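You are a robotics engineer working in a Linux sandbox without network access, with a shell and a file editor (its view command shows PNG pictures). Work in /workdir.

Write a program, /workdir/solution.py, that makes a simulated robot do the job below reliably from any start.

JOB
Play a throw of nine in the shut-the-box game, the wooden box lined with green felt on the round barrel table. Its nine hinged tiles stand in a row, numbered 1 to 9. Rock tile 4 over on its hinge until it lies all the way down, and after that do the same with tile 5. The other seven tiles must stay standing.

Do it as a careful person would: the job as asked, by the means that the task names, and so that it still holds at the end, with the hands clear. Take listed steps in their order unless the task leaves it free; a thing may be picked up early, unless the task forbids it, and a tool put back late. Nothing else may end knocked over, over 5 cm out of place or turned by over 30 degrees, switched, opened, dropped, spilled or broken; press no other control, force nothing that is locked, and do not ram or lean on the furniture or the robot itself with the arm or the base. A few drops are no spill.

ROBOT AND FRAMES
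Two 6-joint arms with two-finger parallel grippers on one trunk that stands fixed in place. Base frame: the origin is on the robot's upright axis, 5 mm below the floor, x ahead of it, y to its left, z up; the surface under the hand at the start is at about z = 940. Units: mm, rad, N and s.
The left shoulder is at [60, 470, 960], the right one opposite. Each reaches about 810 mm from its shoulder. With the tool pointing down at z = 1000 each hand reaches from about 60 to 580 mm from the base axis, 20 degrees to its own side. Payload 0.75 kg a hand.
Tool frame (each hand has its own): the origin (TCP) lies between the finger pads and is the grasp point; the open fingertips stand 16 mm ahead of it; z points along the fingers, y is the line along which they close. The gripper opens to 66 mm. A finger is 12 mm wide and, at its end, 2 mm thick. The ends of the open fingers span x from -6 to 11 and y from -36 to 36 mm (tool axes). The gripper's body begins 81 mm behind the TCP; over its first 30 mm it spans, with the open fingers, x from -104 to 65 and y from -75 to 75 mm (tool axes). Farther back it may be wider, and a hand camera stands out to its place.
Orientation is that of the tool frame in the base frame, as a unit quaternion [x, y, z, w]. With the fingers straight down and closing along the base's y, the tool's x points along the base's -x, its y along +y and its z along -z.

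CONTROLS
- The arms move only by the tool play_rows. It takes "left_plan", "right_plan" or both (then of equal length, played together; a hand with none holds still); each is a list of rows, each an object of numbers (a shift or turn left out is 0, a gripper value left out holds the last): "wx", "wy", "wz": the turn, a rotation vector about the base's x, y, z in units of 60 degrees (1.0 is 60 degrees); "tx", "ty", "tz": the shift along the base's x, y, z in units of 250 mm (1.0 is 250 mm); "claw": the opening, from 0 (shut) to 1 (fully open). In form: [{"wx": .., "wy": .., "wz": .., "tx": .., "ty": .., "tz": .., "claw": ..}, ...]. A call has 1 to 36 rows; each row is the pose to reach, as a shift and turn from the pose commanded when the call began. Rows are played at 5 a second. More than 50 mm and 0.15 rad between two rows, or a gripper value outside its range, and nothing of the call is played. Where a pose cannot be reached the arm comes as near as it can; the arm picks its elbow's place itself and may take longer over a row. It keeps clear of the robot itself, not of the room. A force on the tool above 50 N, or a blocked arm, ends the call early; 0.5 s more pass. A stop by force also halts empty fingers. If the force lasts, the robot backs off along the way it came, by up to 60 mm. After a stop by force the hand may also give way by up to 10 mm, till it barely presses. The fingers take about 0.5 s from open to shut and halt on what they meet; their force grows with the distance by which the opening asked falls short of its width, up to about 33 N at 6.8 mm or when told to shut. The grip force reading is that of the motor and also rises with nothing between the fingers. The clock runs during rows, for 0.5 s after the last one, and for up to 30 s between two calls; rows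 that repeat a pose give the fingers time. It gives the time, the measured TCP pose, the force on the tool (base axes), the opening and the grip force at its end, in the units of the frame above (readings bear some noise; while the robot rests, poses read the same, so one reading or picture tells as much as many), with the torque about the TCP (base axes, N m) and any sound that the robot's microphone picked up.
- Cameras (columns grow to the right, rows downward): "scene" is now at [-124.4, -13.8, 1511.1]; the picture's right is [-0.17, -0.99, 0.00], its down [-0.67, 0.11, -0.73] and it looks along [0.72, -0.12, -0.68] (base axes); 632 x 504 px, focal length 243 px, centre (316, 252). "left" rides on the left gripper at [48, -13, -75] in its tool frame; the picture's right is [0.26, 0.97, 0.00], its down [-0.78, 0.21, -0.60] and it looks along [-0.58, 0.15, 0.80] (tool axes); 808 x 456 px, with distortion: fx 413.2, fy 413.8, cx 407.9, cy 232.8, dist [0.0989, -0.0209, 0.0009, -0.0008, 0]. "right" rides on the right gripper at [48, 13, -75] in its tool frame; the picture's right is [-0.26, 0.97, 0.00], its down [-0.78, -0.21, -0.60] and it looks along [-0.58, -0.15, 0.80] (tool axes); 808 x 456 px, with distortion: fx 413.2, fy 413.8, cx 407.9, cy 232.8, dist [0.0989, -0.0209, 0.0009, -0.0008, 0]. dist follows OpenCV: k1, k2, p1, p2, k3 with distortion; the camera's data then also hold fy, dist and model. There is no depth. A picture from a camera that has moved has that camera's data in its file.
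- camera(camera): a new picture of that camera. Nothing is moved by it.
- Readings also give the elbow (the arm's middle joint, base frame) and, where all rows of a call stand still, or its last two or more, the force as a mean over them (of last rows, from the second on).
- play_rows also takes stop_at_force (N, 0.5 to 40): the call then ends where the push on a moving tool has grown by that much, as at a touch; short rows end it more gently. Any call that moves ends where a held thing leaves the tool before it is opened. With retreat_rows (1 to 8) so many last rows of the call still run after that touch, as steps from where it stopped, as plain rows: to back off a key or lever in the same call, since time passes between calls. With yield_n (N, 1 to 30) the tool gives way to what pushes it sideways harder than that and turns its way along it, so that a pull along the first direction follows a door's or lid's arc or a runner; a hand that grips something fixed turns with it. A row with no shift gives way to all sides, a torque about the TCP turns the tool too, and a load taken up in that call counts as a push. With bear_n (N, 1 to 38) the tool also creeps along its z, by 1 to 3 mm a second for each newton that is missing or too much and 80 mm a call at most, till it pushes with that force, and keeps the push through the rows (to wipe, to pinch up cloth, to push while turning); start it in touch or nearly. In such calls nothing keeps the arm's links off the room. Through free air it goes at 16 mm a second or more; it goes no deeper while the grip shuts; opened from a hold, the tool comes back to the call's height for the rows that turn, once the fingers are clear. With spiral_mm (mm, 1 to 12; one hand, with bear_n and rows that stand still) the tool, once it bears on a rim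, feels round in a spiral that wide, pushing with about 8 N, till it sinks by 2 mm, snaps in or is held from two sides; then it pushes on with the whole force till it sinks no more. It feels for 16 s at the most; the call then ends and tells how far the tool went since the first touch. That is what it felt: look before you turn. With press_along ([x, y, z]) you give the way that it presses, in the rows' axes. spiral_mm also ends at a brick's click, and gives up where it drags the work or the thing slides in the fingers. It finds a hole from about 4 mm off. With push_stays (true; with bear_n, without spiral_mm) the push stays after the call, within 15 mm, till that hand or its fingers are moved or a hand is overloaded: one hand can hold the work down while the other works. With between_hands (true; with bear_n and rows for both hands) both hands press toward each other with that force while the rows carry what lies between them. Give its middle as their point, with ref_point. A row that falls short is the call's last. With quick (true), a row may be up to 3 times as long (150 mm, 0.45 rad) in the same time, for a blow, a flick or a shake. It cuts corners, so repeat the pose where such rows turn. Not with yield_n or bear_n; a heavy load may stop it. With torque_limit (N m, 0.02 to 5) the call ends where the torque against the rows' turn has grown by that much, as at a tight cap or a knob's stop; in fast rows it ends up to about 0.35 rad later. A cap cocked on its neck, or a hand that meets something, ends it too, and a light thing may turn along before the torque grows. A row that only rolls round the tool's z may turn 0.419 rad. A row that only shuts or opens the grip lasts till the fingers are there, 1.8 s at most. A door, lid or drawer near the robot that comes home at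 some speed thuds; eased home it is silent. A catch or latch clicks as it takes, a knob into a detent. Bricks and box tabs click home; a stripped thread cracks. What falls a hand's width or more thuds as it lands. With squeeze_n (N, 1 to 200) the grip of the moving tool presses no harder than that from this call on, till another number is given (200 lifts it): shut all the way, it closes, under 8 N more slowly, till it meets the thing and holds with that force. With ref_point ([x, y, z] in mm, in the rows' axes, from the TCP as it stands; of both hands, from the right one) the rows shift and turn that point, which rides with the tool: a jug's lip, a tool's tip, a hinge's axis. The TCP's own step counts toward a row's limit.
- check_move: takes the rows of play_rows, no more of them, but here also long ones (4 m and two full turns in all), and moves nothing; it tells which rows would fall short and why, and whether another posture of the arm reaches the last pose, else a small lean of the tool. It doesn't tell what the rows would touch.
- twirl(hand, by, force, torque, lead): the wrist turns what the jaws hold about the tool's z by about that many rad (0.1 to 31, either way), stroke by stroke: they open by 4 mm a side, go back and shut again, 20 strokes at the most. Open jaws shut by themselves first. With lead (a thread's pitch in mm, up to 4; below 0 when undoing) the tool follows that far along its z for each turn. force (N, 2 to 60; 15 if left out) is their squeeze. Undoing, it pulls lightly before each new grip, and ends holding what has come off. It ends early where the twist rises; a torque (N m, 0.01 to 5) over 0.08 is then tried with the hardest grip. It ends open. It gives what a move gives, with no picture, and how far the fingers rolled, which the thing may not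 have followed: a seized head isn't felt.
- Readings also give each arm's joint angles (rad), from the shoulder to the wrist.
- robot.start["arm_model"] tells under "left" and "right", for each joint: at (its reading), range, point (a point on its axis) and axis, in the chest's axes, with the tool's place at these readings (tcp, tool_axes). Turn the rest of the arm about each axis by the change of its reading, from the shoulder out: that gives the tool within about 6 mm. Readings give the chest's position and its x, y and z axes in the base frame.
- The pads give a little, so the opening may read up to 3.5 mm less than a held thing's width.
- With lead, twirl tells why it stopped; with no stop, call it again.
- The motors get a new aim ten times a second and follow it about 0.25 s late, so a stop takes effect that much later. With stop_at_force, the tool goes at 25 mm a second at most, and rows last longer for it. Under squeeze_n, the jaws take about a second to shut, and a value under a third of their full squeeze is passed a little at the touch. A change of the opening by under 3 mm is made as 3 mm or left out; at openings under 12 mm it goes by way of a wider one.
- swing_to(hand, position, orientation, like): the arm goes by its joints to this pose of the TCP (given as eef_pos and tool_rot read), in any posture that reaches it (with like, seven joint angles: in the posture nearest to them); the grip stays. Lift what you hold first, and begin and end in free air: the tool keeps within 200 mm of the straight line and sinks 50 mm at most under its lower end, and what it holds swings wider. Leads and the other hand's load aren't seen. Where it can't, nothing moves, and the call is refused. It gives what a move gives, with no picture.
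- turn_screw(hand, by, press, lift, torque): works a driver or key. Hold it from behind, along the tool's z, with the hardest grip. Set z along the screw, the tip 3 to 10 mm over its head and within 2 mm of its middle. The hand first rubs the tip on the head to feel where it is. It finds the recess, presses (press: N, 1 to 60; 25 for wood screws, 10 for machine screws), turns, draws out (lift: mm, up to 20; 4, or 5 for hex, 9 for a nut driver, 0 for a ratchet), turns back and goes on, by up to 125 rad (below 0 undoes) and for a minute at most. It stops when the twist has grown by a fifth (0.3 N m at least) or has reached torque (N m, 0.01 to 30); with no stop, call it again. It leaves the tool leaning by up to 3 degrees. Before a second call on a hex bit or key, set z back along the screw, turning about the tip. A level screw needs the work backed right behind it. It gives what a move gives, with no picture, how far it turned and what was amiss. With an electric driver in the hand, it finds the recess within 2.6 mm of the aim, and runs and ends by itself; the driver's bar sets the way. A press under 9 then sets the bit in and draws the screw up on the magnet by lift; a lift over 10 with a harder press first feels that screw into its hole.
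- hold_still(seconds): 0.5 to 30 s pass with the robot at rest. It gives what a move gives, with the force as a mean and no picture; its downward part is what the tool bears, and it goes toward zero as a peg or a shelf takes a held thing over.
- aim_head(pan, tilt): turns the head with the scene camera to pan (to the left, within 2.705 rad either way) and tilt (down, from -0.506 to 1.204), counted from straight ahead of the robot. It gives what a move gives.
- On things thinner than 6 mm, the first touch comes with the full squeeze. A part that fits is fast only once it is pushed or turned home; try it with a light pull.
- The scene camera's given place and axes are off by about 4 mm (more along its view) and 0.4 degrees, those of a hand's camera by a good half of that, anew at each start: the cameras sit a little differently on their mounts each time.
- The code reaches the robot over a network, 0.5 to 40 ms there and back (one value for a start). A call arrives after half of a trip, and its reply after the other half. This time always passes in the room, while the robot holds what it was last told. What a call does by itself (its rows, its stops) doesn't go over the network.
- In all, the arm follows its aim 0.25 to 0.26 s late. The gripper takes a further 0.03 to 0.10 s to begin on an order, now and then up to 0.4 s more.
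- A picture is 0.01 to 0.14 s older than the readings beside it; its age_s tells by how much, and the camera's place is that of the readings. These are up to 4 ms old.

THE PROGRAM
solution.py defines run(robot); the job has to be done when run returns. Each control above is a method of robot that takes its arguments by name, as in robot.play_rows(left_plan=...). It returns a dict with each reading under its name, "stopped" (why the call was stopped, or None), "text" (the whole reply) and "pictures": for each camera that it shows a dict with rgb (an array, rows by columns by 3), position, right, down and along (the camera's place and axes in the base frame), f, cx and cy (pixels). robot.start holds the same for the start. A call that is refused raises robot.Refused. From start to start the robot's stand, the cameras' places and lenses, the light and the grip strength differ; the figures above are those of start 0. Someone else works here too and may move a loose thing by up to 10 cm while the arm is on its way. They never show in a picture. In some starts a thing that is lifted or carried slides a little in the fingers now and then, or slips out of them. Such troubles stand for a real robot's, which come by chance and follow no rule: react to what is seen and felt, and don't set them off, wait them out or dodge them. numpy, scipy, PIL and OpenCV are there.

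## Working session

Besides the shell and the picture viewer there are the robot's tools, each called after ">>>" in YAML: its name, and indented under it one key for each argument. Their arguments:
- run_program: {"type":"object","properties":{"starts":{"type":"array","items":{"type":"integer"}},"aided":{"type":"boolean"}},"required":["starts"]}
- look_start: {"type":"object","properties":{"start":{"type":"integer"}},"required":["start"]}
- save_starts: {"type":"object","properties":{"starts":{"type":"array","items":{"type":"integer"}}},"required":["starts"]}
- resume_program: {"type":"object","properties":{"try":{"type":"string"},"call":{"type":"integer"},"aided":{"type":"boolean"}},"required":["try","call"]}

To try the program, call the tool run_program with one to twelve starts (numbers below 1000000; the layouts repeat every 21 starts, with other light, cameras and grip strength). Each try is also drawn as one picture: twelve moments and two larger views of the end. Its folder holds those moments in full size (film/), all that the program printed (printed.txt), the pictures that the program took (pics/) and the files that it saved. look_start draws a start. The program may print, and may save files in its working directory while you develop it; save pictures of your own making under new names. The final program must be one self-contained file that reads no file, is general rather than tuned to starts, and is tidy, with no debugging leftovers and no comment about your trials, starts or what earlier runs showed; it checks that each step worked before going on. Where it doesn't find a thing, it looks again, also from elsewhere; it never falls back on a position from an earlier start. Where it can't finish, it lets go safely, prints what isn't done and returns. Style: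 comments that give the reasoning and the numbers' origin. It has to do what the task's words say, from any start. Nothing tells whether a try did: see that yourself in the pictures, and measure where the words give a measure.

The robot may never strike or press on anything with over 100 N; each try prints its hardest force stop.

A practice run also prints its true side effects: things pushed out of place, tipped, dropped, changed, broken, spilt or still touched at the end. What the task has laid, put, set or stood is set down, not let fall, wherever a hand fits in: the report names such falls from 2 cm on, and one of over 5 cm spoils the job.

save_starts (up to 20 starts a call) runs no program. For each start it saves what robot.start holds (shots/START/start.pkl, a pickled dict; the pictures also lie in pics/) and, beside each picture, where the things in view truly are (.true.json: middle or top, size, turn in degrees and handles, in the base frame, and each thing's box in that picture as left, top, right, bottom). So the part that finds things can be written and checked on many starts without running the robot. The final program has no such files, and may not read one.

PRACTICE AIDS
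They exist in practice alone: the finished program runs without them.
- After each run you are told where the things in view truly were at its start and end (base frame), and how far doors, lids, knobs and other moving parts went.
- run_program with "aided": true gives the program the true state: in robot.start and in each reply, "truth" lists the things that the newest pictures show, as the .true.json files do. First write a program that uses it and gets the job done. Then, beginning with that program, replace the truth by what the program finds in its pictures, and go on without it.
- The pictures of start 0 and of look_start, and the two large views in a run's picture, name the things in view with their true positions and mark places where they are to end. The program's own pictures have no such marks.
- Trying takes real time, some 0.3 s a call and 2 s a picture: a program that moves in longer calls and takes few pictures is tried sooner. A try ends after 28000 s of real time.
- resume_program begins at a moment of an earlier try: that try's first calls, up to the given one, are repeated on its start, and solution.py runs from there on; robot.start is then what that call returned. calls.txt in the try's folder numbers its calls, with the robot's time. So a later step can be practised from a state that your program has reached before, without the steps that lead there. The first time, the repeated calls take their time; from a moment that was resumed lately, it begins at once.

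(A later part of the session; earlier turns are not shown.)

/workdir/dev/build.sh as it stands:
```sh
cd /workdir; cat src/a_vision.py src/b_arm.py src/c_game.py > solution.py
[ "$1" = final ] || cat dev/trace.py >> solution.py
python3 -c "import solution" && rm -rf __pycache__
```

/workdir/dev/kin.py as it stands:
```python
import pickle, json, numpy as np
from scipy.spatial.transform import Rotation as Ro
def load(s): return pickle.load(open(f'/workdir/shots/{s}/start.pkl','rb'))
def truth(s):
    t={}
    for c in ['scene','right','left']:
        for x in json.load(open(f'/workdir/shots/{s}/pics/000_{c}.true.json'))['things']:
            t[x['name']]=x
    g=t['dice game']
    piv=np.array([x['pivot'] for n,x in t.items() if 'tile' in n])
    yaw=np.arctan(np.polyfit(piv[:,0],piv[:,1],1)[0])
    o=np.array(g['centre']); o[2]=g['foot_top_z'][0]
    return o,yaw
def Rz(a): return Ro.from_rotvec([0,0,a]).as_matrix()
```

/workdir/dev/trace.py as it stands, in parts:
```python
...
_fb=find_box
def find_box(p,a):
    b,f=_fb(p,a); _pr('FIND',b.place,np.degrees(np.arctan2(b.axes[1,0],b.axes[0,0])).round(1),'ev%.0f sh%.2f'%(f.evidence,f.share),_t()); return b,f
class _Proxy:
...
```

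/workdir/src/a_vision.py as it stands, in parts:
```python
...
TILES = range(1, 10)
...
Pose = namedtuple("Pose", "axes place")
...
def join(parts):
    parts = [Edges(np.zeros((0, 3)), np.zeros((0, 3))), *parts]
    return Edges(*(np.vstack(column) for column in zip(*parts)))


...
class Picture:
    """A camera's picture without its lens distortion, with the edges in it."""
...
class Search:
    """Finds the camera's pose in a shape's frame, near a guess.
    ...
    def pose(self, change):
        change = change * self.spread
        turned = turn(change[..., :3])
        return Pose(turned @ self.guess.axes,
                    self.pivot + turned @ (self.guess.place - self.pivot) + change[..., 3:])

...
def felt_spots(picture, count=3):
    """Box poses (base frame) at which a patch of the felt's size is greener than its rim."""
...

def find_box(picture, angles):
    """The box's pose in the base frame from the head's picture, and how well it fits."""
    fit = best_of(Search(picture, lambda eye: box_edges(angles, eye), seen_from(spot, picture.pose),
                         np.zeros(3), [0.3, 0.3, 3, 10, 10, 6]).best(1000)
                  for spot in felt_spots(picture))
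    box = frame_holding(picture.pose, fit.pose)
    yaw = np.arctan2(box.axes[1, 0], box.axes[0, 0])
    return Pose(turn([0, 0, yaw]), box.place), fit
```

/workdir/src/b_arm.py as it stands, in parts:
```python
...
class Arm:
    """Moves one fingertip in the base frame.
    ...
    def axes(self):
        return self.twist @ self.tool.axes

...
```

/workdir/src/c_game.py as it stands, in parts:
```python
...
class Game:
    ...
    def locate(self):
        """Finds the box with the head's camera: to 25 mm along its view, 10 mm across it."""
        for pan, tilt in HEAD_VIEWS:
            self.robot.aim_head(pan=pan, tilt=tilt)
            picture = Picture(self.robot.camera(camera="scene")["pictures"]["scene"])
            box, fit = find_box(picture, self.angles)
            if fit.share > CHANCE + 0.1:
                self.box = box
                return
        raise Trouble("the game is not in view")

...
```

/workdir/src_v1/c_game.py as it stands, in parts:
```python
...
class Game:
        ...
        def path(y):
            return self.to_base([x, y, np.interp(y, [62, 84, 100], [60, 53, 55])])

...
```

>>> run_program:
  starts: [23,40,41,47,53,59]
  aided: true

```text
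start 23: the program ran to its end; ended at 224 s after 181 calls; force stops 0; side effects: none; picture: runs/019_start23/film.png
truly, at the start (base frame, mm): number four tile middle [576.0, 3.0, 969.0], turned to -0.0 degrees (shut 0.0, open 105.0); number five tile middle [610.0, 4.0, 969.0], turned to -0.0 degrees (shut 0.0, open 105.0); number one tile middle [474.0, 1.0, 969.0], turned to -0.0 degrees (shut 0.0, open 105.0); number two tile middle [508.0, 2.0, 969.0], turned to -0.0 degrees (shut 0.0, open 105.0); cork coaster middle [416.0, 253.0, 929.0], turned -179.0 degrees; number three tile middle [542.0, 3.0, 969.0], turned to -0.0 degrees (shut 0.0, open 105.0); die middle [572.0, -114.0, 943.0], turned -154.0 degrees; dice game middle [611.0, -64.0, 942.0], turned 1.0 degrees; number six tile middle [644.0, 4.0, 969.0], turned to -0.0 degrees (shut 0.0, open 105.0); die middle [662.0, -93.0, 943.0], turned -114.0 degrees; number seven tile middle [678.0, 5.0, 969.0], turned to -0.0 degrees (shut 0.0, open 105.0)
truly, at the end (base frame, mm): number four tile middle [575.0, -27.0, 951.0], turned to 105.0 degrees (shut 0.0, open 105.0); number five tile middle [609.0, -26.0, 951.0], turned to 105.0 degrees (shut 0.0, open 105.0); cork coaster middle [416.0, 253.0, 929.0], turned -179.0 degrees; table menu middle [655.0, 307.0, 1005.0], turned -149.0 degrees
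truly, parts that move: number four tile turns from 0 (shut) to 105 (open) degrees: -0 at the start, -0 to 105 on the way, 105 at the end; number five tile turns from 0 (shut) to 105 (open) degrees: -0 at the start, -0 to 105 on the way, 105 at the end; number one tile turns from 0 (shut) to 105 (open) degrees: -0 at the start, -0 to -0 on the way, -0 at the end; number two tile turns from 0 (shut) to 105 (open) degrees: -0 at the start, -0 to -0 on the way, -0 at the end; number three tile turns from 0 (shut) to 105 (open) degrees: -0 at the start, -0 to -0 on the way, -0 at the end; number six tile turns from 0 (shut) to 105 (open) degrees: -0 at the start, -0 to -0 on the way, -0 at the end; number seven tile turns from 0 (shut) to 105 (open) degrees: -0 at the start, -0 to -0 on the way, -0 at the end; number eight tile turns from 0 (shut) to 105 (open) degrees: -0 at the start, -0 to -0 on the way, -0 at the end
Done: tiles 4 and 5 lie down and the others stand.

start 40: the program ran to its end; ended at 211 s after 178 calls; force stops 0; side effects: none; picture: runs/019_start40/film.png
truly, at the start (base frame, mm): number four tile middle [581.0, 4.0, 973.0], turned to -0.0 degrees (shut 0.0, open 105.0); number five tile middle [615.0, 3.0, 973.0], turned to -0.0 degrees (shut 0.0, open 105.0); number one tile middle [479.0, 6.0, 973.0], turned to -0.0 degrees (shut 0.0, open 105.0); number two tile middle [513.0, 5.0, 973.0], turned to -0.0 degrees (shut 0.0, open 105.0); cork coaster middle [431.0, 260.0, 933.0], turned 179.0 degrees; number three tile middle [547.0, 4.0, 973.0], turned to -0.0 degrees (shut 0.0, open 105.0); die middle [572.0, -113.0, 947.0], turned -156.0 degrees; dice game middle [613.0, -64.0, 946.0], turned -1.0 degrees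; number six tile middle [649.0, 2.0, 973.0], turned to -0.0 degrees (shut 0.0, open 105.0); die middle [663.0, -95.0, 947.0], turned -116.0 degrees
truly, at the end (base frame, mm): number four tile middle [580.0, -23.0, 955.0], turned to 105.0 degrees (shut 0.0, open 105.0); number five tile middle [614.0, -23.0, 955.0], turned to 105.0 degrees (shut 0.0, open 105.0); cork coaster middle [431.0, 260.0, 933.0], turned 179.0 degrees; table menu middle [672.0, 304.0, 1009.0], turned -151.0 degrees
truly, parts that move: number four tile turns from 0 (shut) to 105 (open) degrees: -0 at the start, -0 to 105 on the way, 105 at the end; number five tile turns from 0 (shut) to 105 (open) degrees: -0 at the start, -0 to 105 on the way, 105 at the end; number one tile turns from 0 (shut) to 105 (open) degrees: -0 at the start, -0 to -0 on the way, -0 at the end; number two tile turns from 0 (shut) to 105 (open) degrees: -0 at the start, -0 to -0 on the way, -0 at the end; number three tile turns from 0 (shut) to 105 (open) degrees: -0 at the start, -0 to -0 on the way, -0 at the end; number six tile turns from 0 (shut) to 105 (open) degrees: -0 at the start, -0 to -0 on the way, -0 at the end; number seven tile turns from 0 (shut) to 105 (open) degrees: -0 at the start, -0 to -0 on the way, -0 at the end; number eight tile turns from 0 (shut) to 105 (open) degrees: -0 at the start, -0 to -0 on the way, -0 at the end
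Done: tiles 4 and 5 lie down and the others stand.

start 41: the program ran to its end; ended at 217 s after 176 calls; force stops 0; side effects: none; picture: runs/019_start41/film.png
truly, at the start (base frame, mm): number four tile middle [546.0, -45.0, 975.0], turned to -0.0 degrees (shut 0.0, open 105.0); number five tile middle [580.0, -48.0, 975.0], turned to -0.0 degrees (shut 0.0, open 105.0); number one tile middle [445.0, -35.0, 975.0], turned to -0.0 degrees (shut 0.0, open 105.0); number two tile middle [479.0, -38.0, 975.0], turned to -0.0 degrees (shut 0.0, open 105.0); cork coaster middle [415.0, 222.0, 935.0], turned 174.0 degrees; number three tile middle [512.0, -42.0, 975.0], turned to -0.0 degrees (shut 0.0, open 105.0); die middle [529.0, -161.0, 949.0], turned -161.0 degrees; dice game middle [574.0, -115.0, 948.0], turned -6.0 degrees; die middle [621.0, -150.0, 949.0], turned -121.0 degrees; number six tile middle [614.0, -51.0, 975.0], turned to -0.0 degrees (shut 0.0, open 105.0); number seven tile middle [648.0, -55.0, 975.0], turned to -0.0 degrees (shut 0.0, open 105.0); table menu middle [659.0, 248.0, 1011.0], turned -156.0 degrees; number eight tile middle [682.0, -58.0, 975.0], turned to -0.0 degrees (shut 0.0, open 105.0)
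truly, at the end (base frame, mm): number four tile middle [544.0, -69.0, 957.0], turned to 105.0 degrees (shut 0.0, open 105.0); number five tile middle [578.0, -72.0, 957.0], turned to 105.0 degrees (shut 0.0, open 105.0); cork coaster middle [415.0, 222.0, 935.0], turned 174.0 degrees; die middle [530.0, -157.0, 949.0], turned -160.0 degrees; number one tile middle [445.0, -32.0, 975.0], turned to -0.0 degrees (shut 0.0, open 105.0); table menu middle [659.0, 248.0, 1011.0], turned -156.0 degrees
truly, parts that move: number four tile turns from 0 (shut) to 105 (open) degrees: -0 at the start, -0 to 105 on the way, 105 at the end; number five tile turns from 0 (shut) to 105 (open) degrees: -0 at the start, -0 to 105 on the way, 105 at the end; number one tile turns from 0 (shut) to 105 (open) degrees: -0 at the start, -0 to -0 on the way, -0 at the end; number two tile turns from 0 (shut) to 105 (open) degrees: -0 at the start, -0 to -0 on the way, -0 at the end; number three tile turns from 0 (shut) to 105 (open) degrees: -0 at the start, -0 to -0 on the way, -0 at the end; number six tile turns from 0 (shut) to 105 (open) degrees: -0 at the start, -0 to -0 on the way, -0 at the end; number seven tile turns from 0 (shut) to 105 (open) degrees: -0 at the start, -0 to -0 on the way, -0 at the end; number eight tile turns from 0 (shut) to 105 (open) degrees: -0 at the start, -0 to -0 on the way, -0 at the end
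Done: tiles 4 and 5 lie down and the others stand.

start 47: the program ran to its end; ended at 204 s after 171 calls; force stops 0; side effects: none; picture: runs/019_start47/film.png
truly, at the start (base frame, mm): number four tile middle [494.0, 15.0, 971.0], turned to -0.0 degrees (shut 0.0, open 105.0); number five tile middle [528.0, 13.0, 971.0], turned to -0.0 degrees (shut 0.0, open 105.0); number one tile middle [392.0, 22.0, 971.0], turned to -0.0 degrees (shut 0.0, open 105.0); number two tile middle [426.0, 20.0, 971.0], turned to -0.0 degrees (shut 0.0, open 105.0); number three tile middle [460.0, 17.0, 971.0], turned to -0.0 degrees (shut 0.0, open 105.0); cork coaster middle [354.0, 277.0, 931.0], turned 176.0 degrees; die middle [480.0, -101.0, 946.0], turned -159.0 degrees; dice game middle [523.0, -54.0, 945.0], turned -4.0 degrees; number six tile middle [561.0, 11.0, 971.0], turned to -0.0 degrees (shut 0.0, open 105.0); die middle [571.0, -87.0, 946.0], turned -119.0 degrees; number seven tile middle [595.0, 9.0, 971.0], turned to -0.0 degrees (shut 0.0, open 105.0); number eight tile middle [629.0, 7.0, 971.0], turned to -0.0 degrees (shut 0.0, open 105.0); table menu middle [597.0, 312.0, 1008.0], turned -154.0 degrees; number nine tile middle [663.0, 4.0, 971.0], turned to -0.0 degrees (shut 0.0, open 105.0)
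truly, at the end (base frame, mm): number four tile middle [493.0, -8.0, 953.0], turned to 105.0 degrees (shut 0.0, open 105.0); number five tile middle [527.0, -10.0, 953.0], turned to 105.0 degrees (shut 0.0, open 105.0); cork coaster middle [354.0, 277.0, 931.0], turned 176.0 degrees; table menu middle [597.0, 312.0, 1008.0], turned -154.0 degrees; die middle [481.0, -98.0, 946.0], turned -159.0 degrees; number one tile middle [393.0, 27.0, 971.0], turned to -0.0 degrees (shut 0.0, open 105.0); number two tile middle [427.0, 25.0, 971.0], turned to -0.0 degrees (shut 0.0, open 105.0)
truly, parts that move: number four tile turns from 0 (shut) to 105 (open) degrees: -0 at the start, -0 to 105 on the way, 105 at the end; number five tile turns from 0 (shut) to 105 (open) degrees: -0 at the start, -0 to 105 on the way, 105 at the end; number one tile turns from 0 (shut) to 105 (open) degrees: -0 at the start, -0 to -0 on the way, -0 at the end; number two tile turns from 0 (shut) to 105 (open) degrees: -0 at the start, -0 to -0 on the way, -0 at the end; number three tile turns from 0 (shut) to 105 (open) degrees: -0 at the start, -0 to -0 on the way, -0 at the end; number six tile turns from 0 (shut) to 105 (open) degrees: -0 at the start, -0 to -0 on the way, -0 at the end; number seven tile turns from 0 (shut) to 105 (open) degrees: -0 at the start, -0 to -0 on the way, -0 at the end; number eight tile turns from 0 (shut) to 105 (open) degrees: -0 at the start, -0 to -0 on the way, -0 at the end
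Done: tiles 4 and 5 lie down and the others stand.

start 53: the program ran to its end; ended at 229 s after 190 calls; force stops 0; side effects: none; picture: runs/019_start53/film.png
truly, at the start (base frame, mm): number four tile middle [565.0, 26.0, 982.0], turned to -0.0 degrees (shut 0.0, open 105.0); number five tile middle [599.0, 27.0, 982.0], turned to -0.0 degrees (shut 0.0, open 105.0); number one tile middle [463.0, 22.0, 982.0], turned to -0.0 degrees (shut 0.0, open 105.0); cork coaster middle [401.0, 273.0, 942.0], turned -178.0 degrees; number two tile middle [497.0, 23.0, 982.0], turned to -0.0 degrees (shut 0.0, open 105.0); number three tile middle [531.0, 24.0, 982.0], turned to -0.0 degrees (shut 0.0, open 105.0); die middle [563.0, -92.0, 957.0], turned -153.0 degrees; dice game middle [601.0, -40.0, 956.0], turned 2.0 degrees; number six tile middle [633.0, 28.0, 982.0], turned to -0.0 degrees (shut 0.0, open 105.0); die middle [652.0, -69.0, 957.0], turned -113.0 degrees; number seven tile middle [667.0, 29.0, 982.0], turned to -0.0 degrees (shut 0.0, open 105.0)
truly, at the end (base frame, mm): number four tile middle [565.0, -1.0, 964.0], turned to 105.0 degrees (shut 0.0, open 105.0); number five tile middle [599.0, 0.0, 964.0], turned to 105.0 degrees (shut 0.0, open 105.0); cork coaster middle [401.0, 273.0, 942.0], turned -178.0 degrees; table menu middle [639.0, 331.0, 1019.0], turned -148.0 degrees
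truly, parts that move: number four tile turns from 0 (shut) to 105 (open) degrees: -0 at the start, -0 to 105 on the way, 105 at the end; number five tile turns from 0 (shut) to 105 (open) degrees: -0 at the start, -0 to 105 on the way, 105 at the end; number one tile turns from 0 (shut) to 105 (open) degrees: -0 at the start, -0 to -0 on the way, -0 at the end; number two tile turns from 0 (shut) to 105 (open) degrees: -0 at the start, -0 to -0 on the way, -0 at the end; number three tile turns from 0 (shut) to 105 (open) degrees: -0 at the start, -0 to -0 on the way, -0 at the end; number six tile turns from 0 (shut) to 105 (open) degrees: -0 at the start, -0 to -0 on the way, -0 at the end; number seven tile turns from 0 (shut) to 105 (open) degrees: -0 at the start, -0 to -0 on the way, -0 at the end; number eight tile turns from 0 (shut) to 105 (open) degrees: -0 at the start, -0 to -0 on the way, -0 at the end
Done: tiles 4 and 5 lie down and the others stand.

start 59: the program ran to its end; ended at 222 s after 181 calls; force stops 0; side effects: none; picture: runs/019_start59/film.png
truly, at the start (base frame, mm): number four tile middle [563.0, 1.0, 977.0], turned to -0.0 degrees (shut 0.0, open 105.0); number five tile middle [597.0, 1.0, 977.0], turned to -0.0 degrees (shut 0.0, open 105.0); number one tile middle [461.0, 3.0, 977.0], turned to -0.0 degrees (shut 0.0, open 105.0); number two tile middle [495.0, 2.0, 977.0], turned to -0.0 degrees (shut 0.0, open 105.0); cork coaster middle [410.0, 256.0, 936.0], turned 179.0 degrees; number three tile middle [529.0, 2.0, 977.0], turned to -0.0 degrees (shut 0.0, open 105.0); die middle [555.0, -116.0, 951.0], turned -156.0 degrees; dice game middle [596.0, -66.0, 950.0], turned -1.0 degrees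; number six tile middle [631.0, 1.0, 977.0], turned to -0.0 degrees (shut 0.0, open 105.0); die middle [646.0, -97.0, 951.0], turned -116.0 degrees; number seven tile middle [665.0, 0.0, 977.0], turned to -0.0 degrees (shut 0.0, open 105.0)
truly, at the end (base frame, mm): number four tile middle [566.0, -28.0, 959.0], turned to 105.0 degrees (shut 0.0, open 105.0); number five tile middle [600.0, -28.0, 959.0], turned to 105.0 degrees (shut 0.0, open 105.0); cork coaster middle [410.0, 256.0, 936.0], turned 179.0 degrees; table menu middle [650.0, 303.0, 1013.0], turned -151.0 degrees; die middle [560.0, -117.0, 951.0], turned -155.0 degrees
truly, parts that move: number four tile turns from 0 (shut) to 105 (open) degrees: -0 at the start, -0 to 105 on the way, 105 at the end; number five tile turns from 0 (shut) to 105 (open) degrees: -0 at the start, -0 to 105 on the way, 105 at the end; number one tile turns from 0 (shut) to 105 (open) degrees: -0 at the start, -0 to -0 on the way, -0 at the end; number two tile turns from 0 (shut) to 105 (open) degrees: -0 at the start, -0 to -0 on the way, -0 at the end; number three tile turns from 0 (shut) to 105 (open) degrees: -0 at the start, -0 to -0 on the way, -0 at the end; number six tile turns from 0 (shut) to 105 (open) degrees: -0 at the start, -0 to -0 on the way, -0 at the end; number seven tile turns from 0 (shut) to 105 (open) degrees: -0 at the start, -0 to -0 on the way, -0 at the end; number eight tile turns from 0 (shut) to 105 (open) degrees: -0 at the start, -0 to -0 on the way, -0 at the end
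Done: tiles 4 and 5 lie down and the others stand.
```

```bash
cd /workdir; python3 dev/sum.py 019 | grep -v surveys | sed -E 's/ \| Done.*//; s/ fails.*//; s/ +/ /g' | cut -c1-120; ls shots | wc -l; cat dev/t_scene.py | head -30; cp src/*.py src_v3/
```

```text
# 019_start23
 stroke 4 @37 steps 30 Fmax [27. 39.] x -34..-30 zmax 54 end [-32. 22. 28.] minsh 0.55
 stroke 5 @101 steps 33 Fmax [33. 43.] x -4..2 zmax 53 end [-4. 20. 28.] minsh 0.55
# 019_start40
 stroke 4 @36 steps 31 Fmax [28. 39.] x -36..-29 zmax 54 end [-32. 22. 29.] minsh 0.5
 stroke 5 @102 steps 31 Fmax [38. 41.] x -2..1 zmax 53 end [-0. 21. 29.] minsh 0.55
# 019_start41
 stroke 4 @36 steps 31 Fmax [28. 38.] x -33..-29 zmax 54 end [-30. 23. 28.] minsh 0.54
 stroke 5 @102 steps 30 Fmax [28. 40.] x -3..1 zmax 53 end [ 1. 21. 28.] minsh 0.56
# 019_start47
 stroke 4 @32 steps 31 Fmax [34. 39.] x -34..-27 zmax 55 end [-28. 27. 28.] minsh 0.47
 stroke 5 @102 steps 29 Fmax [34. 34.] x -2..2 zmax 54 end [ 2. 27. 29.] minsh 0.55
# 019_start53
 stroke 4 @35 steps 39 Fmax [45. 41.] x -34..-28 zmax 54 end [-28. 33. 28.] minsh 0.54
 stroke 5 @113 steps 32 Fmax [44. 46.] x -3..3 zmax 53 end [ 1. 27. 29.] minsh 0.59
# 019_start59
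 stroke 4 @36 steps 32 Fmax [31. 36.] x -34..-30 zmax 54 end [-33. 21. 29.] minsh 0.49
 stroke 5 @107 steps 30 Fmax [26. 42.] x -3..0 zmax 52 end [-1. 21. 28.] minsh 0.54
20
import sys,time; sys.path[:0]=['/workdir/dev','/workdir/src']
from kin import load,truth
from a_vision import *
np.set_printoptions(precision=1,suppress=True,linewidth=170)
A={n:0. for n in TILES}
for s in range(20):
    p=Picture(load(s)['pictures']['scene']); t=time.time(); b,f=find_box(p,A); o,yaw=truth(s)
    print(s,b.place-o,round(np.degrees(np.arctan2(b.axes[1,0],b.axes[0,0])-yaw),1),round(f.evidence),round(f.share,2),round(time.time()-t,1))
```

>>> save_starts:
  starts: [200,201,202,203,204,205,206,207,208,209,210,211,212,213,214,215,216,217,218,219]

```text
shots/200: start.pkl, pics/000_scene.true.json, pics/000_right.true.json, pics/000_left.true.json
shots/201: start.pkl, pics/000_scene.true.json, pics/000_right.true.json, pics/000_left.true.json
shots/202: start.pkl, pics/000_scene.true.json, pics/000_right.true.json, pics/000_left.true.json
shots/203: start.pkl, pics/000_scene.true.json, pics/000_right.true.json, pics/000_left.true.json
shots/204: start.pkl, pics/000_scene.true.json, pics/000_right.true.json, pics/000_left.true.json
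shots/205: start.pkl, pics/000_scene.true.json, pics/000_right.true.json, pics/000_left.true.json
shots/206: start.pkl, pics/000_scene.true.json, pics/000_right.true.json, pics/000_left.true.json
shots/207: start.pkl, pics/000_scene.true.json, pics/000_right.true.json, pics/000_left.true.json
shots/208: start.pkl, pics/000_scene.true.json, pics/000_right.true.json, pics/000_left.true.json
shots/209: start.pkl, pics/000_scene.true.json, pics/000_right.true.json, pics/000_left.true.json
shots/210: start.pkl, pics/000_scene.true.json, pics/000_right.true.json, pics/000_left.true.json
shots/211: start.pkl, pics/000_scene.true.json, pics/000_right.true.json, pics/000_left.true.json
shots/212: start.pkl, pics/000_scene.true.json, pics/000_right.true.json, pics/000_left.true.json
shots/213: start.pkl, pics/000_scene.true.json, pics/000_right.true.json, pics/000_left.true.json
shots/214: start.pkl, pics/000_scene.true.json, pics/000_right.true.json, pics/000_left.true.json
shots/215: start.pkl, pics/000_scene.true.json, pics/000_right.true.json, pics/000_left.true.json
shots/216: start.pkl, pics/000_scene.true.json, pics/000_right.true.json, pics/000_left.true.json
shots/217: start.pkl, pics/000_scene.true.json, pics/000_right.true.json, pics/000_left.true.json
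shots/218: start.pkl, pics/000_scene.true.json, pics/000_right.true.json, pics/000_left.true.json
shots/219: start.pkl, pics/000_scene.true.json, pics/000_right.true.json, pics/000_left.true.json
```

>>> save_starts:
  starts: [220,221,222,223,224,225,226,227,228,229,230,231,232,233,234,235,236,237,238,239]

```text
shots/220: start.pkl, pics/000_scene.true.json, pics/000_right.true.json, pics/000_left.true.json
shots/221: start.pkl, pics/000_scene.true.json, pics/000_right.true.json, pics/000_left.true.json
shots/222: start.pkl, pics/000_scene.true.json, pics/000_right.true.json, pics/000_left.true.json
shots/223: start.pkl, pics/000_scene.true.json, pics/000_right.true.json, pics/000_left.true.json
shots/224: start.pkl, pics/000_scene.true.json, pics/000_right.true.json, pics/000_left.true.json
shots/225: start.pkl, pics/000_scene.true.json, pics/000_right.true.json, pics/000_left.true.json
shots/226: start.pkl, pics/000_scene.true.json, pics/000_right.true.json, pics/000_left.true.json
shots/227: start.pkl, pics/000_scene.true.json, pics/000_right.true.json, pics/000_left.true.json
shots/228: start.pkl, pics/000_scene.true.json, pics/000_right.true.json, pics/000_left.true.json
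shots/229: start.pkl, pics/000_scene.true.json, pics/000_right.true.json, pics/000_left.true.json
shots/230: start.pkl, pics/000_scene.true.json, pics/000_right.true.json, pics/000_left.true.json
shots/231: start.pkl, pics/000_scene.true.json, pics/000_right.true.json, pics/000_left.true.json
shots/232: start.pkl, pics/000_scene.true.json, pics/000_right.true.json, pics/000_left.true.json
shots/233: start.pkl, pics/000_scene.true.json, pics/000_right.true.json, pics/000_left.true.json
shots/234: start.pkl, pics/000_scene.true.json, pics/000_right.true.json, pics/000_left.true.json
shots/235: start.pkl, pics/000_scene.true.json, pics/000_right.true.json, pics/000_left.true.json
shots/236: start.pkl, pics/000_scene.true.json, pics/000_right.true.json, pics/000_left.true.json
shots/237: start.pkl, pics/000_scene.true.json, pics/000_right.true.json, pics/000_left.true.json
shots/238: start.pkl, pics/000_scene.true.json, pics/000_right.true.json, pics/000_left.true.json
shots/239: start.pkl, pics/000_scene.true.json, pics/000_right.true.json, pics/000_left.true.json
```

>>> save_starts:
  starts: [240,241,242,243,244,245,246,247,248,249,250,251,252,253,254,255,256,257,258,259]

```text
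shots/240: start.pkl, pics/000_scene.true.json, pics/000_right.true.json, pics/000_left.true.json
shots/241: start.pkl, pics/000_scene.true.json, pics/000_right.true.json, pics/000_left.true.json
shots/242: start.pkl, pics/000_scene.true.json, pics/000_right.true.json, pics/000_left.true.json
shots/243: start.pkl, pics/000_scene.true.json, pics/000_right.true.json, pics/000_left.true.json
shots/244: start.pkl, pics/000_scene.true.json, pics/000_right.true.json, pics/000_left.true.json
shots/245: start.pkl, pics/000_scene.true.json, pics/000_right.true.json, pics/000_left.true.json
shots/246: start.pkl, pics/000_scene.true.json, pics/000_right.true.json, pics/000_left.true.json
shots/247: start.pkl, pics/000_scene.true.json, pics/000_right.true.json, pics/000_left.true.json
shots/248: start.pkl, pics/000_scene.true.json, pics/000_right.true.json, pics/000_left.true.json
shots/249: start.pkl, pics/000_scene.true.json, pics/000_right.true.json, pics/000_left.true.json
shots/250: start.pkl, pics/000_scene.true.json, pics/000_right.true.json, pics/000_left.true.json
shots/251: start.pkl, pics/000_scene.true.json, pics/000_right.true.json, pics/000_left.true.json
shots/252: start.pkl, pics/000_scene.true.json, pics/000_right.true.json, pics/000_left.true.json
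shots/253: start.pkl, pics/000_scene.true.json, pics/000_right.true.json, pics/000_left.true.json
shots/254: start.pkl, pics/000_scene.true.json, pics/000_right.true.json, pics/000_left.true.json
shots/255: start.pkl, pics/000_scene.true.json, pics/000_right.true.json, pics/000_left.true.json
shots/256: start.pkl, pics/000_scene.true.json, pics/000_right.true.json, pics/000_left.true.json
shots/257: start.pkl, pics/000_scene.true.json, pics/000_right.true.json, pics/000_left.true.json
shots/258: start.pkl, pics/000_scene.true.json, pics/000_right.true.json, pics/000_left.true.json
shots/259: start.pkl, pics/000_scene.true.json, pics/000_right.true.json, pics/000_left.true.json
```

```bash
cd /workdir; cat > dev/t_many.py <<'E'
import sys,time; sys.path[:0]=['/workdir/dev']
from kin import load,truth
exec(open('/workdir/src/a_vision.py').read()+open('/workdir/src/b_arm.py').read())
from multiprocessing import Pool
cv2.setNumThreads(1)
np.set_printoptions(precision=2,suppress=True,linewidth=170)
A={n:0. for n in TILES}
class R: pass
last=[]
_b=Search.best
def b_(self,n):
    f=_b(self,n); last.append(f); return f
Search.best=b_
def job(s):
    r=R(); r.start=load(s)
    p=Picture(r.start['pictures']['scene']); b,f=find_box(p,A); o,yaw=truth(s)
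    out=[s,*(b.place-o),np.degrees(np.arctan2(b.axes[1,0],b.axes[0,0])-yaw),f.share]
    for side in('left','right'):
        a=Arm(r,side); out+=[last[-1].share,np.linalg.norm(last[-1].pose.place-a.told_mount.place)]
    return out
with Pool(2) as P: T=np.array(P.map(job,range(200,260)))
np.save('/workdir/dev/many.npy',T)
print(np.percentile(T,[0,5,50,95,100],axis=0))
bad=(np.abs(T[:,1:4]).max(1)>27)|(T[:,5]<.42)|(T[:,6]<.78)|(T[:,8]<.78)|(T[:,7]>8)|(T[:,9]>8)|(np.abs(T[:,4])>2)
print(T[bad])
E
OMP_NUM_THREADS=1 python3 dev/t_many.py
```

```text
[[200.   -19.79  -5.02  -6.03  -0.99   0.26   0.86   0.9    0.87   1.03]
 [202.95 -11.28  -4.22  -4.95  -0.62   0.43   0.88   1.59   0.88   1.33]
 [229.5    1.72   2.97   3.44   0.1    0.51   0.91   3.     0.92   2.58]
 [256.05  11.52  10.13  12.6    0.96   0.58   0.95   5.02   0.94   5.12]
 [259.   169.38 192.62  13.56   2.53   0.62   0.96   7.12   0.96   5.82]]
[[217.     5.23   4.82  -5.18   2.53   0.44   0.92   2.72   0.89   1.03]
 [233.   169.38 192.62   8.06  -0.99   0.26   0.9    2.55   0.93   3.79]]
```

```bash
cd /workdir; python3 - <<'E'
import sys; sys.path[:0]=['/workdir/dev']
from kin import load,truth
exec(open('/workdir/src/a_vision.py').read())
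np.set_printoptions(precision=1,suppress=True)
ims=[]
for s in (233,217):
    st=load(s); p=Picture(st['pictures']['scene']); o,yaw=truth(s)
    print(s,o,[sp.place-o for sp in felt_spots(p,6)], st.get('head pan, tilt'))
    ims.append(np.asarray(st['pictures']['scene']['rgb'])[...,::-1])
cv2.imwrite('dev/ov.png',np.hstack(ims))
E
```

```text
233 [611. -64. 927.] [array([-25.,  62.,  13.]), array([-245.,  -34.,   13.]), array([179., 194.,  13.]), array([-313.,   38.,   13.]), array([159.,  66.,  13.]), array([-181.,  -82.,   13.])] [0.04, 0.754]
217 [632. -42. 943.] [array([10.,  8., -3.]), array([-198.,  -16.,   -3.]), array([362.,  48.,  -3.]), array([-334.,  -24.,   -3.]), array([206., 228.,  -3.]), array([-118.,   -8.,   -3.])] [0.005, 0.567]
```

View /workdir/dev/ov.png

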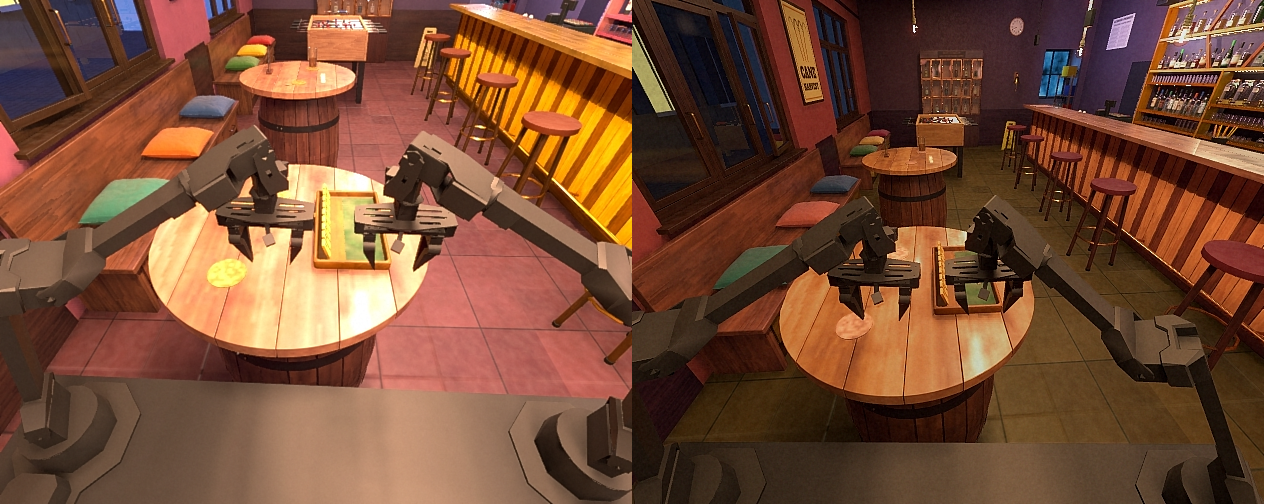

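```bash
cd /workdir; python3 - <<'E'
p='src/a_vision.py'; s=open(p).read()
def rep(a,b):
    global s
    assert s.count(a)==1,(s.count(a),a)
    s=s.replace(a,b)
rep('''def find_box(picture, angles):
    """The box's pose in the base frame from the head's picture, and how well it fits."""
''','''def find_box(picture, angles, expected=None):
    """The box's pose in the base frame from the head's picture, and how well it fits."""
    spots = felt_spots(picture)
    # In glare the pale wood beside the felt is just as green, so try to both sides as well.
    axes, place = spots[0]
    spots += [Pose(axes, place + shift * axes[:, 1]) for shift in (-60, -30, 30)]
    spots += [expected] if expected else []
''')
rep("for spot in felt_spots(picture))","for spot in spots)")
open(p,'w').write(s)
p='src/c_game.py'; s=open(p).read()
rep("find_box(picture, self.angles)","find_box(picture, self.angles, self.box)")
open(p,'w').write(s)
p='dev/trace.py'; s=open(p).read()
rep("def find_box(p,a):\n    b,f=_fb(p,a)","def find_box(*a):\n    b,f=_fb(*a)")
open(p,'w').write(s)
E
sh dev/build.sh; rm -f trace.txt; time OMP_NUM_THREADS=1 python3 dev/t_many.py
python3 - <<'E'
import sys; sys.path[:0]=['/workdir/dev']
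from kin import *
import cv2
for c in ('scene','left','right'):
    T=[]
    for s in range(200,260):
        im=np.asarray(load(s)['pictures'][c]['rgb']).astype(np.float32); g=im.mean(2)
        n=np.median(np.abs(g-cv2.GaussianBlur(g,(0,0),1)))
        sh=np.percentile(np.abs(cv2.GaussianBlur(g,(0,0),.7)-cv2.GaussianBlur(g,(0,0),1.4)),99.7)/np.percentile(np.abs(cv2.GaussianBlur(g,(0,0),3)-cv2.GaussianBlur(g,(0,0),6)),99.7)
        T.append([s,g.mean(),(im[...,0]>250).mean()*100,n,sh])
    T=np.array(T); f=lambda j,k:' '.join('%d:%.2f'%(T[i,0],T[i,j]) for i in np.argsort(k*T[:,j])[:3])
    print(c,'med',np.median(T,0)[1:].round(2),'\n dark',f(1,1),'bright',f(1,-1),'\n sat',f(2,-1),'noise',f(3,-1),'blur',f(4,1))
E
```

```text
[[200.   -19.79  -5.02  -6.03  -0.97   0.41   0.86   0.9    0.87   1.03]
 [202.95 -13.06  -4.22  -4.95  -0.61   0.43   0.88   1.59   0.88   1.33]
 [229.5    1.6    2.86   3.44   0.1    0.51   0.91   3.     0.92   2.58]
 [256.05  10.91   9.21  12.84   0.96   0.58   0.95   5.02   0.94   5.12]
 [259.    23.06  13.35  15.43   2.53   0.62   0.96   7.12   0.96   5.82]]
[[217.     5.23   4.82  -5.18   2.53   0.44   0.92   2.72   0.89   1.03]
 [233.   -18.35   1.61  15.43   0.06   0.41   0.9    2.55   0.93   3.79]]
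scene med [72.29  2.45  1.11  0.91] 
 dark 225:55.69 217:58.09 204:60.29 bright 233:105.69 247:99.23 205:93.22 
 sat 247:14.18 233:12.92 257:12.12 noise 222:1.95 247:1.83 249:1.80 blur 203:0.70 207:0.71 237:0.71
left med [95.4   1.48  0.68  0.64] 
 dark 211:72.03 229:75.95 258:77.59 bright 259:117.12 247:114.89 216:111.37 
 sat 259:48.96 228:46.65 255:44.89 noise 230:1.23 234:1.17 201:1.16 blur 229:0.49 218:0.50 220:0.52
right med [87.38  2.29  0.62  0.69] 
 dark 243:62.87 258:71.55 249:72.44 bright 224:111.98 215:110.43 251:110.08 
 sat 251:33.72 228:31.33 204:30.13 noise 218:1.26 206:1.22 249:1.19 blur 224:0.46 201:0.47 257:0.50
real	1m23.065s
user	2m32.002s
sys	0m1.830s
```

>>> run_program:
  starts: [233,247,259,229,224,218]
  aided: true

```text
start 233: the program ran to its end; ended at 226 s after 178 calls; force stops 0; side effects: none; picture: runs/023_start233/film.png
truly, at the start (base frame, mm): number four tile middle [576.0, 3.0, 969.0], turned to -0.0 degrees (shut 0.0, open 105.0); number five tile middle [610.0, 4.0, 969.0], turned to -0.0 degrees (shut 0.0, open 105.0); number one tile middle [474.0, 1.0, 969.0], turned to -0.0 degrees (shut 0.0, open 105.0); cork coaster middle [416.0, 253.0, 929.0], turned -179.0 degrees; number two tile middle [508.0, 2.0, 969.0], turned to -0.0 degrees (shut 0.0, open 105.0); number three tile middle [542.0, 3.0, 969.0], turned to -0.0 degrees (shut 0.0, open 105.0); die middle [572.0, -114.0, 943.0], turned -154.0 degrees; dice game middle [611.0, -64.0, 942.0], turned 1.0 degrees; number six tile middle [644.0, 4.0, 969.0], turned to -0.0 degrees (shut 0.0, open 105.0); die middle [662.0, -93.0, 943.0], turned -114.0 degrees
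truly, at the end (base frame, mm): number four tile middle [572.0, -24.0, 951.0], turned to 105.0 degrees (shut 0.0, open 105.0); number five tile middle [606.0, -23.0, 951.0], turned to 105.0 degrees (shut 0.0, open 105.0); cork coaster middle [416.0, 253.0, 929.0], turned -179.0 degrees; table menu middle [655.0, 307.0, 1005.0], turned -149.0 degrees; die middle [569.0, -113.0, 943.0], turned -154.0 degrees
truly, parts that move: number four tile turns from 0 (shut) to 105 (open) degrees: -0 at the start, -0 to 105 on the way, 105 at the end; number five tile turns from 0 (shut) to 105 (open) degrees: -0 at the start, -0 to 105 on the way, 105 at the end; number one tile turns from 0 (shut) to 105 (open) degrees: -0 at the start, -0 to -0 on the way, -0 at the end; number two tile turns from 0 (shut) to 105 (open) degrees: -0 at the start, -0 to -0 on the way, -0 at the end; number three tile turns from 0 (shut) to 105 (open) degrees: -0 at the start, -0 to -0 on the way, -0 at the end; number six tile turns from 0 (shut) to 105 (open) degrees: -0 at the start, -0 to -0 on the way, -0 at the end; number seven tile turns from 0 (shut) to 105 (open) degrees: -0 at the start, -0 to -0 on the way, -0 at the end; number eight tile turns from 0 (shut) to 105 (open) degrees: -0 at the start, -0 to -0 on the way, -0 at the end
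Done: tiles 4 and 5 lie down and the others stand.

start 247: the program ran to its end; ended at 305 s after 257 calls; force stops 0; side effects: none; picture: runs/023_start247/film.png
truly, at the start (base frame, mm): number four tile middle [586.0, -42.0, 982.0], turned to -0.0 degrees (shut 0.0, open 105.0); number five tile middle [620.0, -43.0, 982.0], turned to -0.0 degrees (shut 0.0, open 105.0); cork coaster middle [436.0, 214.0, 941.0], turned 179.0 degrees; number one tile middle [484.0, -40.0, 982.0], turned to -0.0 degrees (shut 0.0, open 105.0); number two tile middle [518.0, -41.0, 982.0], turned to -0.0 degrees (shut 0.0, open 105.0); number three tile middle [552.0, -42.0, 982.0], turned to -0.0 degrees (shut 0.0, open 105.0); die middle [577.0, -159.0, 956.0], turned -156.0 degrees; dice game middle [619.0, -110.0, 955.0], turned -1.0 degrees; number six tile middle [654.0, -44.0, 982.0], turned to -0.0 degrees (shut 0.0, open 105.0)
truly, at the end (base frame, mm): number four tile middle [583.0, -64.0, 964.0], turned to 105.0 degrees (shut 0.0, open 105.0); number five tile middle [617.0, -64.0, 964.0], turned to 105.0 degrees (shut 0.0, open 105.0); cork coaster middle [436.0, 214.0, 941.0], turned 179.0 degrees; die middle [579.0, -154.0, 956.0], turned -154.0 degrees
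truly, parts that move: number four tile turns from 0 (shut) to 105 (open) degrees: -0 at the start, -0 to 105 on the way, 105 at the end; number five tile turns from 0 (shut) to 105 (open) degrees: -0 at the start, -0 to 105 on the way, 105 at the end; number one tile turns from 0 (shut) to 105 (open) degrees: -0 at the start, -0 to -0 on the way, -0 at the end; number two tile turns from 0 (shut) to 105 (open) degrees: -0 at the start, -0 to -0 on the way, -0 at the end; number three tile turns from 0 (shut) to 105 (open) degrees: -0 at the start, -0 to -0 on the way, -0 at the end; number six tile turns from 0 (shut) to 105 (open) degrees: -0 at the start, -0 to -0 on the way, -0 at the end; number seven tile turns from 0 (shut) to 105 (open) degrees: -0 at the start, -0 to -0 on the way, -0 at the end; number eight tile turns from 0 (shut) to 105 (open) degrees: -0 at the start, -0 to -0 on the way, -0 at the end
Done: tiles 4 and 5 lie down and the others stand.

start 259: the program ran to its end; ended at 236 s after 199 calls; force stops 0; side effects: none; picture: runs/023_start259/film.png
truly, at the start (base frame, mm): number four tile middle [593.0, 23.0, 985.0], turned to -0.0 degrees (shut 0.0, open 105.0); number five tile middle [627.0, 25.0, 985.0], turned to -0.0 degrees (shut 0.0, open 105.0); cork coaster middle [421.0, 265.0, 944.0], turned -176.0 degrees; number one tile middle [492.0, 16.0, 985.0], turned to -0.0 degrees (shut 0.0, open 105.0); number two tile middle [526.0, 18.0, 985.0], turned to -0.0 degrees (shut 0.0, open 105.0); number three tile middle [559.0, 21.0, 985.0], turned to -0.0 degrees (shut 0.0, open 105.0); die middle [595.0, -94.0, 959.0], turned -151.0 degrees; dice game middle [632.0, -42.0, 958.0], turned 4.0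 degrees; table menu middle [657.0, 331.0, 1021.0], turned -146.0 degrees; number six tile middle [661.0, 27.0, 985.0], turned to -0.0 degrees (shut 0.0, open 105.0); number seven tile middle [695.0, 30.0, 985.0], turned to -0.0 degrees (shut 0.0, open 105.0); die middle [684.0, -68.0, 959.0], turned -111.0 degrees
truly, at the end (base frame, mm): number four tile middle [599.0, -4.0, 967.0], turned to 105.0 degrees (shut 0.0, open 105.0); number five tile middle [632.0, -2.0, 967.0], turned to 105.0 degrees (shut 0.0, open 105.0); cork coaster middle [421.0, 265.0, 944.0], turned -176.0 degrees; table menu middle [657.0, 331.0, 1021.0], turned -146.0 degrees
truly, parts that move: number four tile turns from 0 (shut) to 105 (open) degrees: -0 at the start, -0 to 105 on the way, 105 at the end; number five tile turns from 0 (shut) to 105 (open) degrees: -0 at the start, -0 to 105 on the way, 105 at the end; number one tile turns from 0 (shut) to 105 (open) degrees: -0 at the start, -0 to -0 on the way, -0 at the end; number two tile turns from 0 (shut) to 105 (open) degrees: -0 at the start, -0 to -0 on the way, -0 at the end; number three tile turns from 0 (shut) to 105 (open) degrees: -0 at the start, -0 to -0 on the way, -0 at the end; number six tile turns from 0 (shut) to 105 (open) degrees: -0 at the start, -0 to -0 on the way, -0 at the end; number seven tile turns from 0 (shut) to 105 (open) degrees: -0 at the start, -0 to -0 on the way, -0 at the end; number eight tile turns from 0 (shut) to 105 (open) degrees: -0 at the start, -0 to -0 on the way, -0 at the end
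Done: tiles 4 and 5 lie down and the others stand.

start 229: the program ran to its end; ended at 231 s after 185 calls; force stops 0; side effects: none; picture: runs/023_start229/film.png
truly, at the start (base frame, mm): number four tile middle [581.0, 4.0, 973.0], turned to -0.0 degrees (shut 0.0, open 105.0); number five tile middle [615.0, 3.0, 973.0], turned to -0.0 degrees (shut 0.0, open 105.0); number one tile middle [479.0, 6.0, 973.0], turned to -0.0 degrees (shut 0.0, open 105.0); cork coaster middle [431.0, 260.0, 933.0], turned 179.0 degrees; number two tile middle [513.0, 5.0, 973.0], turned to -0.0 degrees (shut 0.0, open 105.0); number three tile middle [547.0, 4.0, 973.0], turned to -0.0 degrees (shut 0.0, open 105.0); die middle [572.0, -113.0, 947.0], turned -156.0 degrees; dice game middle [613.0, -64.0, 946.0], turned -1.0 degrees; number six tile middle [649.0, 2.0, 973.0], turned to -0.0 degrees (shut 0.0, open 105.0); die middle [663.0, -95.0, 947.0], turned -116.0 degrees; number seven tile middle [683.0, 1.0, 973.0], turned to -0.0 degrees (shut 0.0, open 105.0)
truly, at the end (base frame, mm): number four tile middle [584.0, -17.0, 955.0], turned to 105.0 degrees (shut 0.0, open 105.0); number five tile middle [618.0, -17.0, 955.0], turned to 105.0 degrees (shut 0.0, open 105.0); cork coaster middle [431.0, 260.0, 933.0], turned 179.0 degrees; table menu middle [672.0, 304.0, 1009.0], turned -151.0 degrees
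truly, parts that move: number four tile turns from 0 (shut) to 105 (open) degrees: -0 at the start, -0 to 105 on the way, 105 at the end; number five tile turns from 0 (shut) to 105 (open) degrees: -0 at the start, -0 to 105 on the way, 105 at the end; number one tile turns from 0 (shut) to 105 (open) degrees: -0 at the start, -0 to -0 on the way, -0 at the end; number two tile turns from 0 (shut) to 105 (open) degrees: -0 at the start, -0 to -0 on the way, -0 at the end; number three tile turns from 0 (shut) to 105 (open) degrees: -0 at the start, -0 to -0 on the way, -0 at the end; number six tile turns from 0 (shut) to 105 (open) degrees: -0 at the start, -0 to -0 on the way, -0 at the end; number seven tile turns from 0 (shut) to 105 (open) degrees: -0 at the start, -0 to -0 on the way, -0 at the end; number eight tile turns from 0 (shut) to 105 (open) degrees: -0 at the start, -0 to -0 on the way, -0 at the end
Done: tiles 4 and 5 lie down and the others stand.

start 224: the program ran to its end; ended at 211 s after 167 calls; force stops 0; side effects: none; picture: runs/023_start224/film.png
truly, at the start (base frame, mm): number four tile middle [514.0, 62.0, 970.0], turned to -0.0 degrees (shut 0.0, open 105.0); number five tile middle [548.0, 65.0, 970.0], turned to -0.0 degrees (shut 0.0, open 105.0); cork coaster middle [336.0, 300.0, 930.0], turned -175.0 degrees; number one tile middle [413.0, 53.0, 970.0], turned to -0.0 degrees (shut 0.0, open 105.0); number two tile middle [447.0, 56.0, 970.0], turned to -0.0 degrees (shut 0.0, open 105.0); number three tile middle [480.0, 59.0, 970.0], turned to -0.0 degrees (shut 0.0, open 105.0); die middle [519.0, -56.0, 944.0], turned -150.0 degrees; number six tile middle [582.0, 68.0, 970.0], turned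 to -0.0 degrees (shut 0.0, open 105.0); dice game middle [554.0, -2.0, 943.0], turned 5.0 degrees; table menu middle [571.0, 371.0, 1006.0], turned -145.0 degrees; number seven tile middle [616.0, 71.0, 970.0], turned to -0.0 degrees (shut 0.0, open 105.0); die middle [607.0, -28.0, 944.0], turned -110.0 degrees; number eight tile middle [650.0, 74.0, 970.0], turned to -0.0 degrees (shut 0.0, open 105.0); number nine tile middle [684.0, 77.0, 970.0], turned to -0.0 degrees (shut 0.0, open 105.0)
truly, at the end (base frame, mm): number four tile middle [518.0, 39.0, 952.0], turned to 105.0 degrees (shut 0.0, open 105.0); number five tile middle [552.0, 42.0, 952.0], turned to 105.0 degrees (shut 0.0, open 105.0); cork coaster middle [336.0, 300.0, 930.0], turned -175.0 degrees; table menu middle [571.0, 371.0, 1006.0], turned -145.0 degrees; number one tile middle [414.0, 58.0, 970.0], turned to -0.0 degrees (shut 0.0, open 105.0); number two tile middle [448.0, 61.0, 970.0], turned to -0.0 degrees (shut 0.0, open 105.0); number three tile middle [482.0, 64.0, 970.0], turned to -0.0 degrees (shut 0.0, open 105.0)
truly, parts that move: number four tile turns from 0 (shut) to 105 (open) degrees: -0 at the start, -0 to 105 on the way, 105 at the end; number five tile turns from 0 (shut) to 105 (open) degrees: -0 at the start, -0 to 105 on the way, 105 at the end; number one tile turns from 0 (shut) to 105 (open) degrees: -0 at the start, -0 to -0 on the way, -0 at the end; number two tile turns from 0 (shut) to 105 (open) degrees: -0 at the start, -0 to -0 on the way, -0 at the end; number three tile turns from 0 (shut) to 105 (open) degrees: -0 at the start, -0 to -0 on the way, -0 at the end; number six tile turns from 0 (shut) to 105 (open) degrees: -0 at the start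, -0 to -0 on the way, -0 at the end; number seven tile turns from 0 (shut) to 105 (open) degrees: -0 at the start, -0 to -0 on the way, -0 at the end; number eight tile turns from 0 (shut) to 105 (open) degrees: -0 at the start, -0 to -0 on the way, -0 at the end
Done: tiles 4 and 5 lie down and the others stand.

start 218: the program ran to its end; ended at 208 s after 167 calls; force stops 0; side effects: none; picture: runs/023_start218/film.png
truly, at the start (base frame, mm): number four tile middle [526.0, 34.0, 969.0], turned to -0.0 degrees (shut 0.0, open 105.0); number five tile middle [560.0, 35.0, 969.0], turned to -0.0 degrees (shut 0.0, open 105.0); number one tile middle [424.0, 34.0, 969.0], turned to -0.0 degrees (shut 0.0, open 105.0); cork coaster middle [368.0, 286.0, 929.0], turned -180.0 degrees; number two tile middle [458.0, 34.0, 969.0], turned to -0.0 degrees (shut 0.0, open 105.0); number three tile middle [492.0, 34.0, 969.0], turned to -0.0 degrees (shut 0.0, open 105.0); die middle [521.0, -83.0, 943.0], turned -155.0 degrees; dice game middle [560.0, -32.0, 942.0], turned 0.0 degrees; number six tile middle [594.0, 35.0, 969.0], turned to -0.0 degrees (shut 0.0, open 105.0); die middle [610.0, -62.0, 943.0], turned -115.0 degrees; number seven tile middle [628.0, 35.0, 969.0], turned to -0.0 degrees (shut 0.0, open 105.0); table menu middle [607.0, 338.0, 1005.0], turned -150.0 degrees; number eight tile middle [662.0, 36.0, 969.0], turned to -0.0 degrees (shut 0.0, open 105.0)
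truly, at the end (base frame, mm): number four tile middle [523.0, 7.0, 951.0], turned to 105.0 degrees (shut 0.0, open 105.0); number five tile middle [557.0, 8.0, 951.0], turned to 105.0 degrees (shut 0.0, open 105.0); cork coaster middle [368.0, 286.0, 929.0], turned -180.0 degrees; table menu middle [607.0, 338.0, 1005.0], turned -150.0 degrees; number one tile middle [420.0, 33.0, 969.0], turned to -0.0 degrees (shut 0.0, open 105.0); die middle [519.0, -82.0, 943.0], turned -154.0 degrees
truly, parts that move: number four tile turns from 0 (shut) to 105 (open) degrees: -0 at the start, -0 to 105 on the way, 105 at the end; number five tile turns from 0 (shut) to 105 (open) degrees: -0 at the start, -0 to 105 on the way, 105 at the end; number one tile turns from 0 (shut) to 105 (open) degrees: -0 at the start, -0 to -0 on the way, -0 at the end; number two tile turns from 0 (shut) to 105 (open) degrees: -0 at the start, -0 to -0 on the way, -0 at the end; number three tile turns from 0 (shut) to 105 (open) degrees: -0 at the start, -0 to -0 on the way, -0 at the end; number six tile turns from 0 (shut) to 105 (open) degrees: -0 at the start, -0 to -0 on the way, -0 at the end; number seven tile turns from 0 (shut) to 105 (open) degrees: -0 at the start, -0 to -0 on the way, -0 at the end; number eight tile turns from 0 (shut) to 105 (open) degrees: -0 at the start, -0 to -0 on the way, -0 at the end
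Done: tiles 4 and 5 lie down and the others stand.
```

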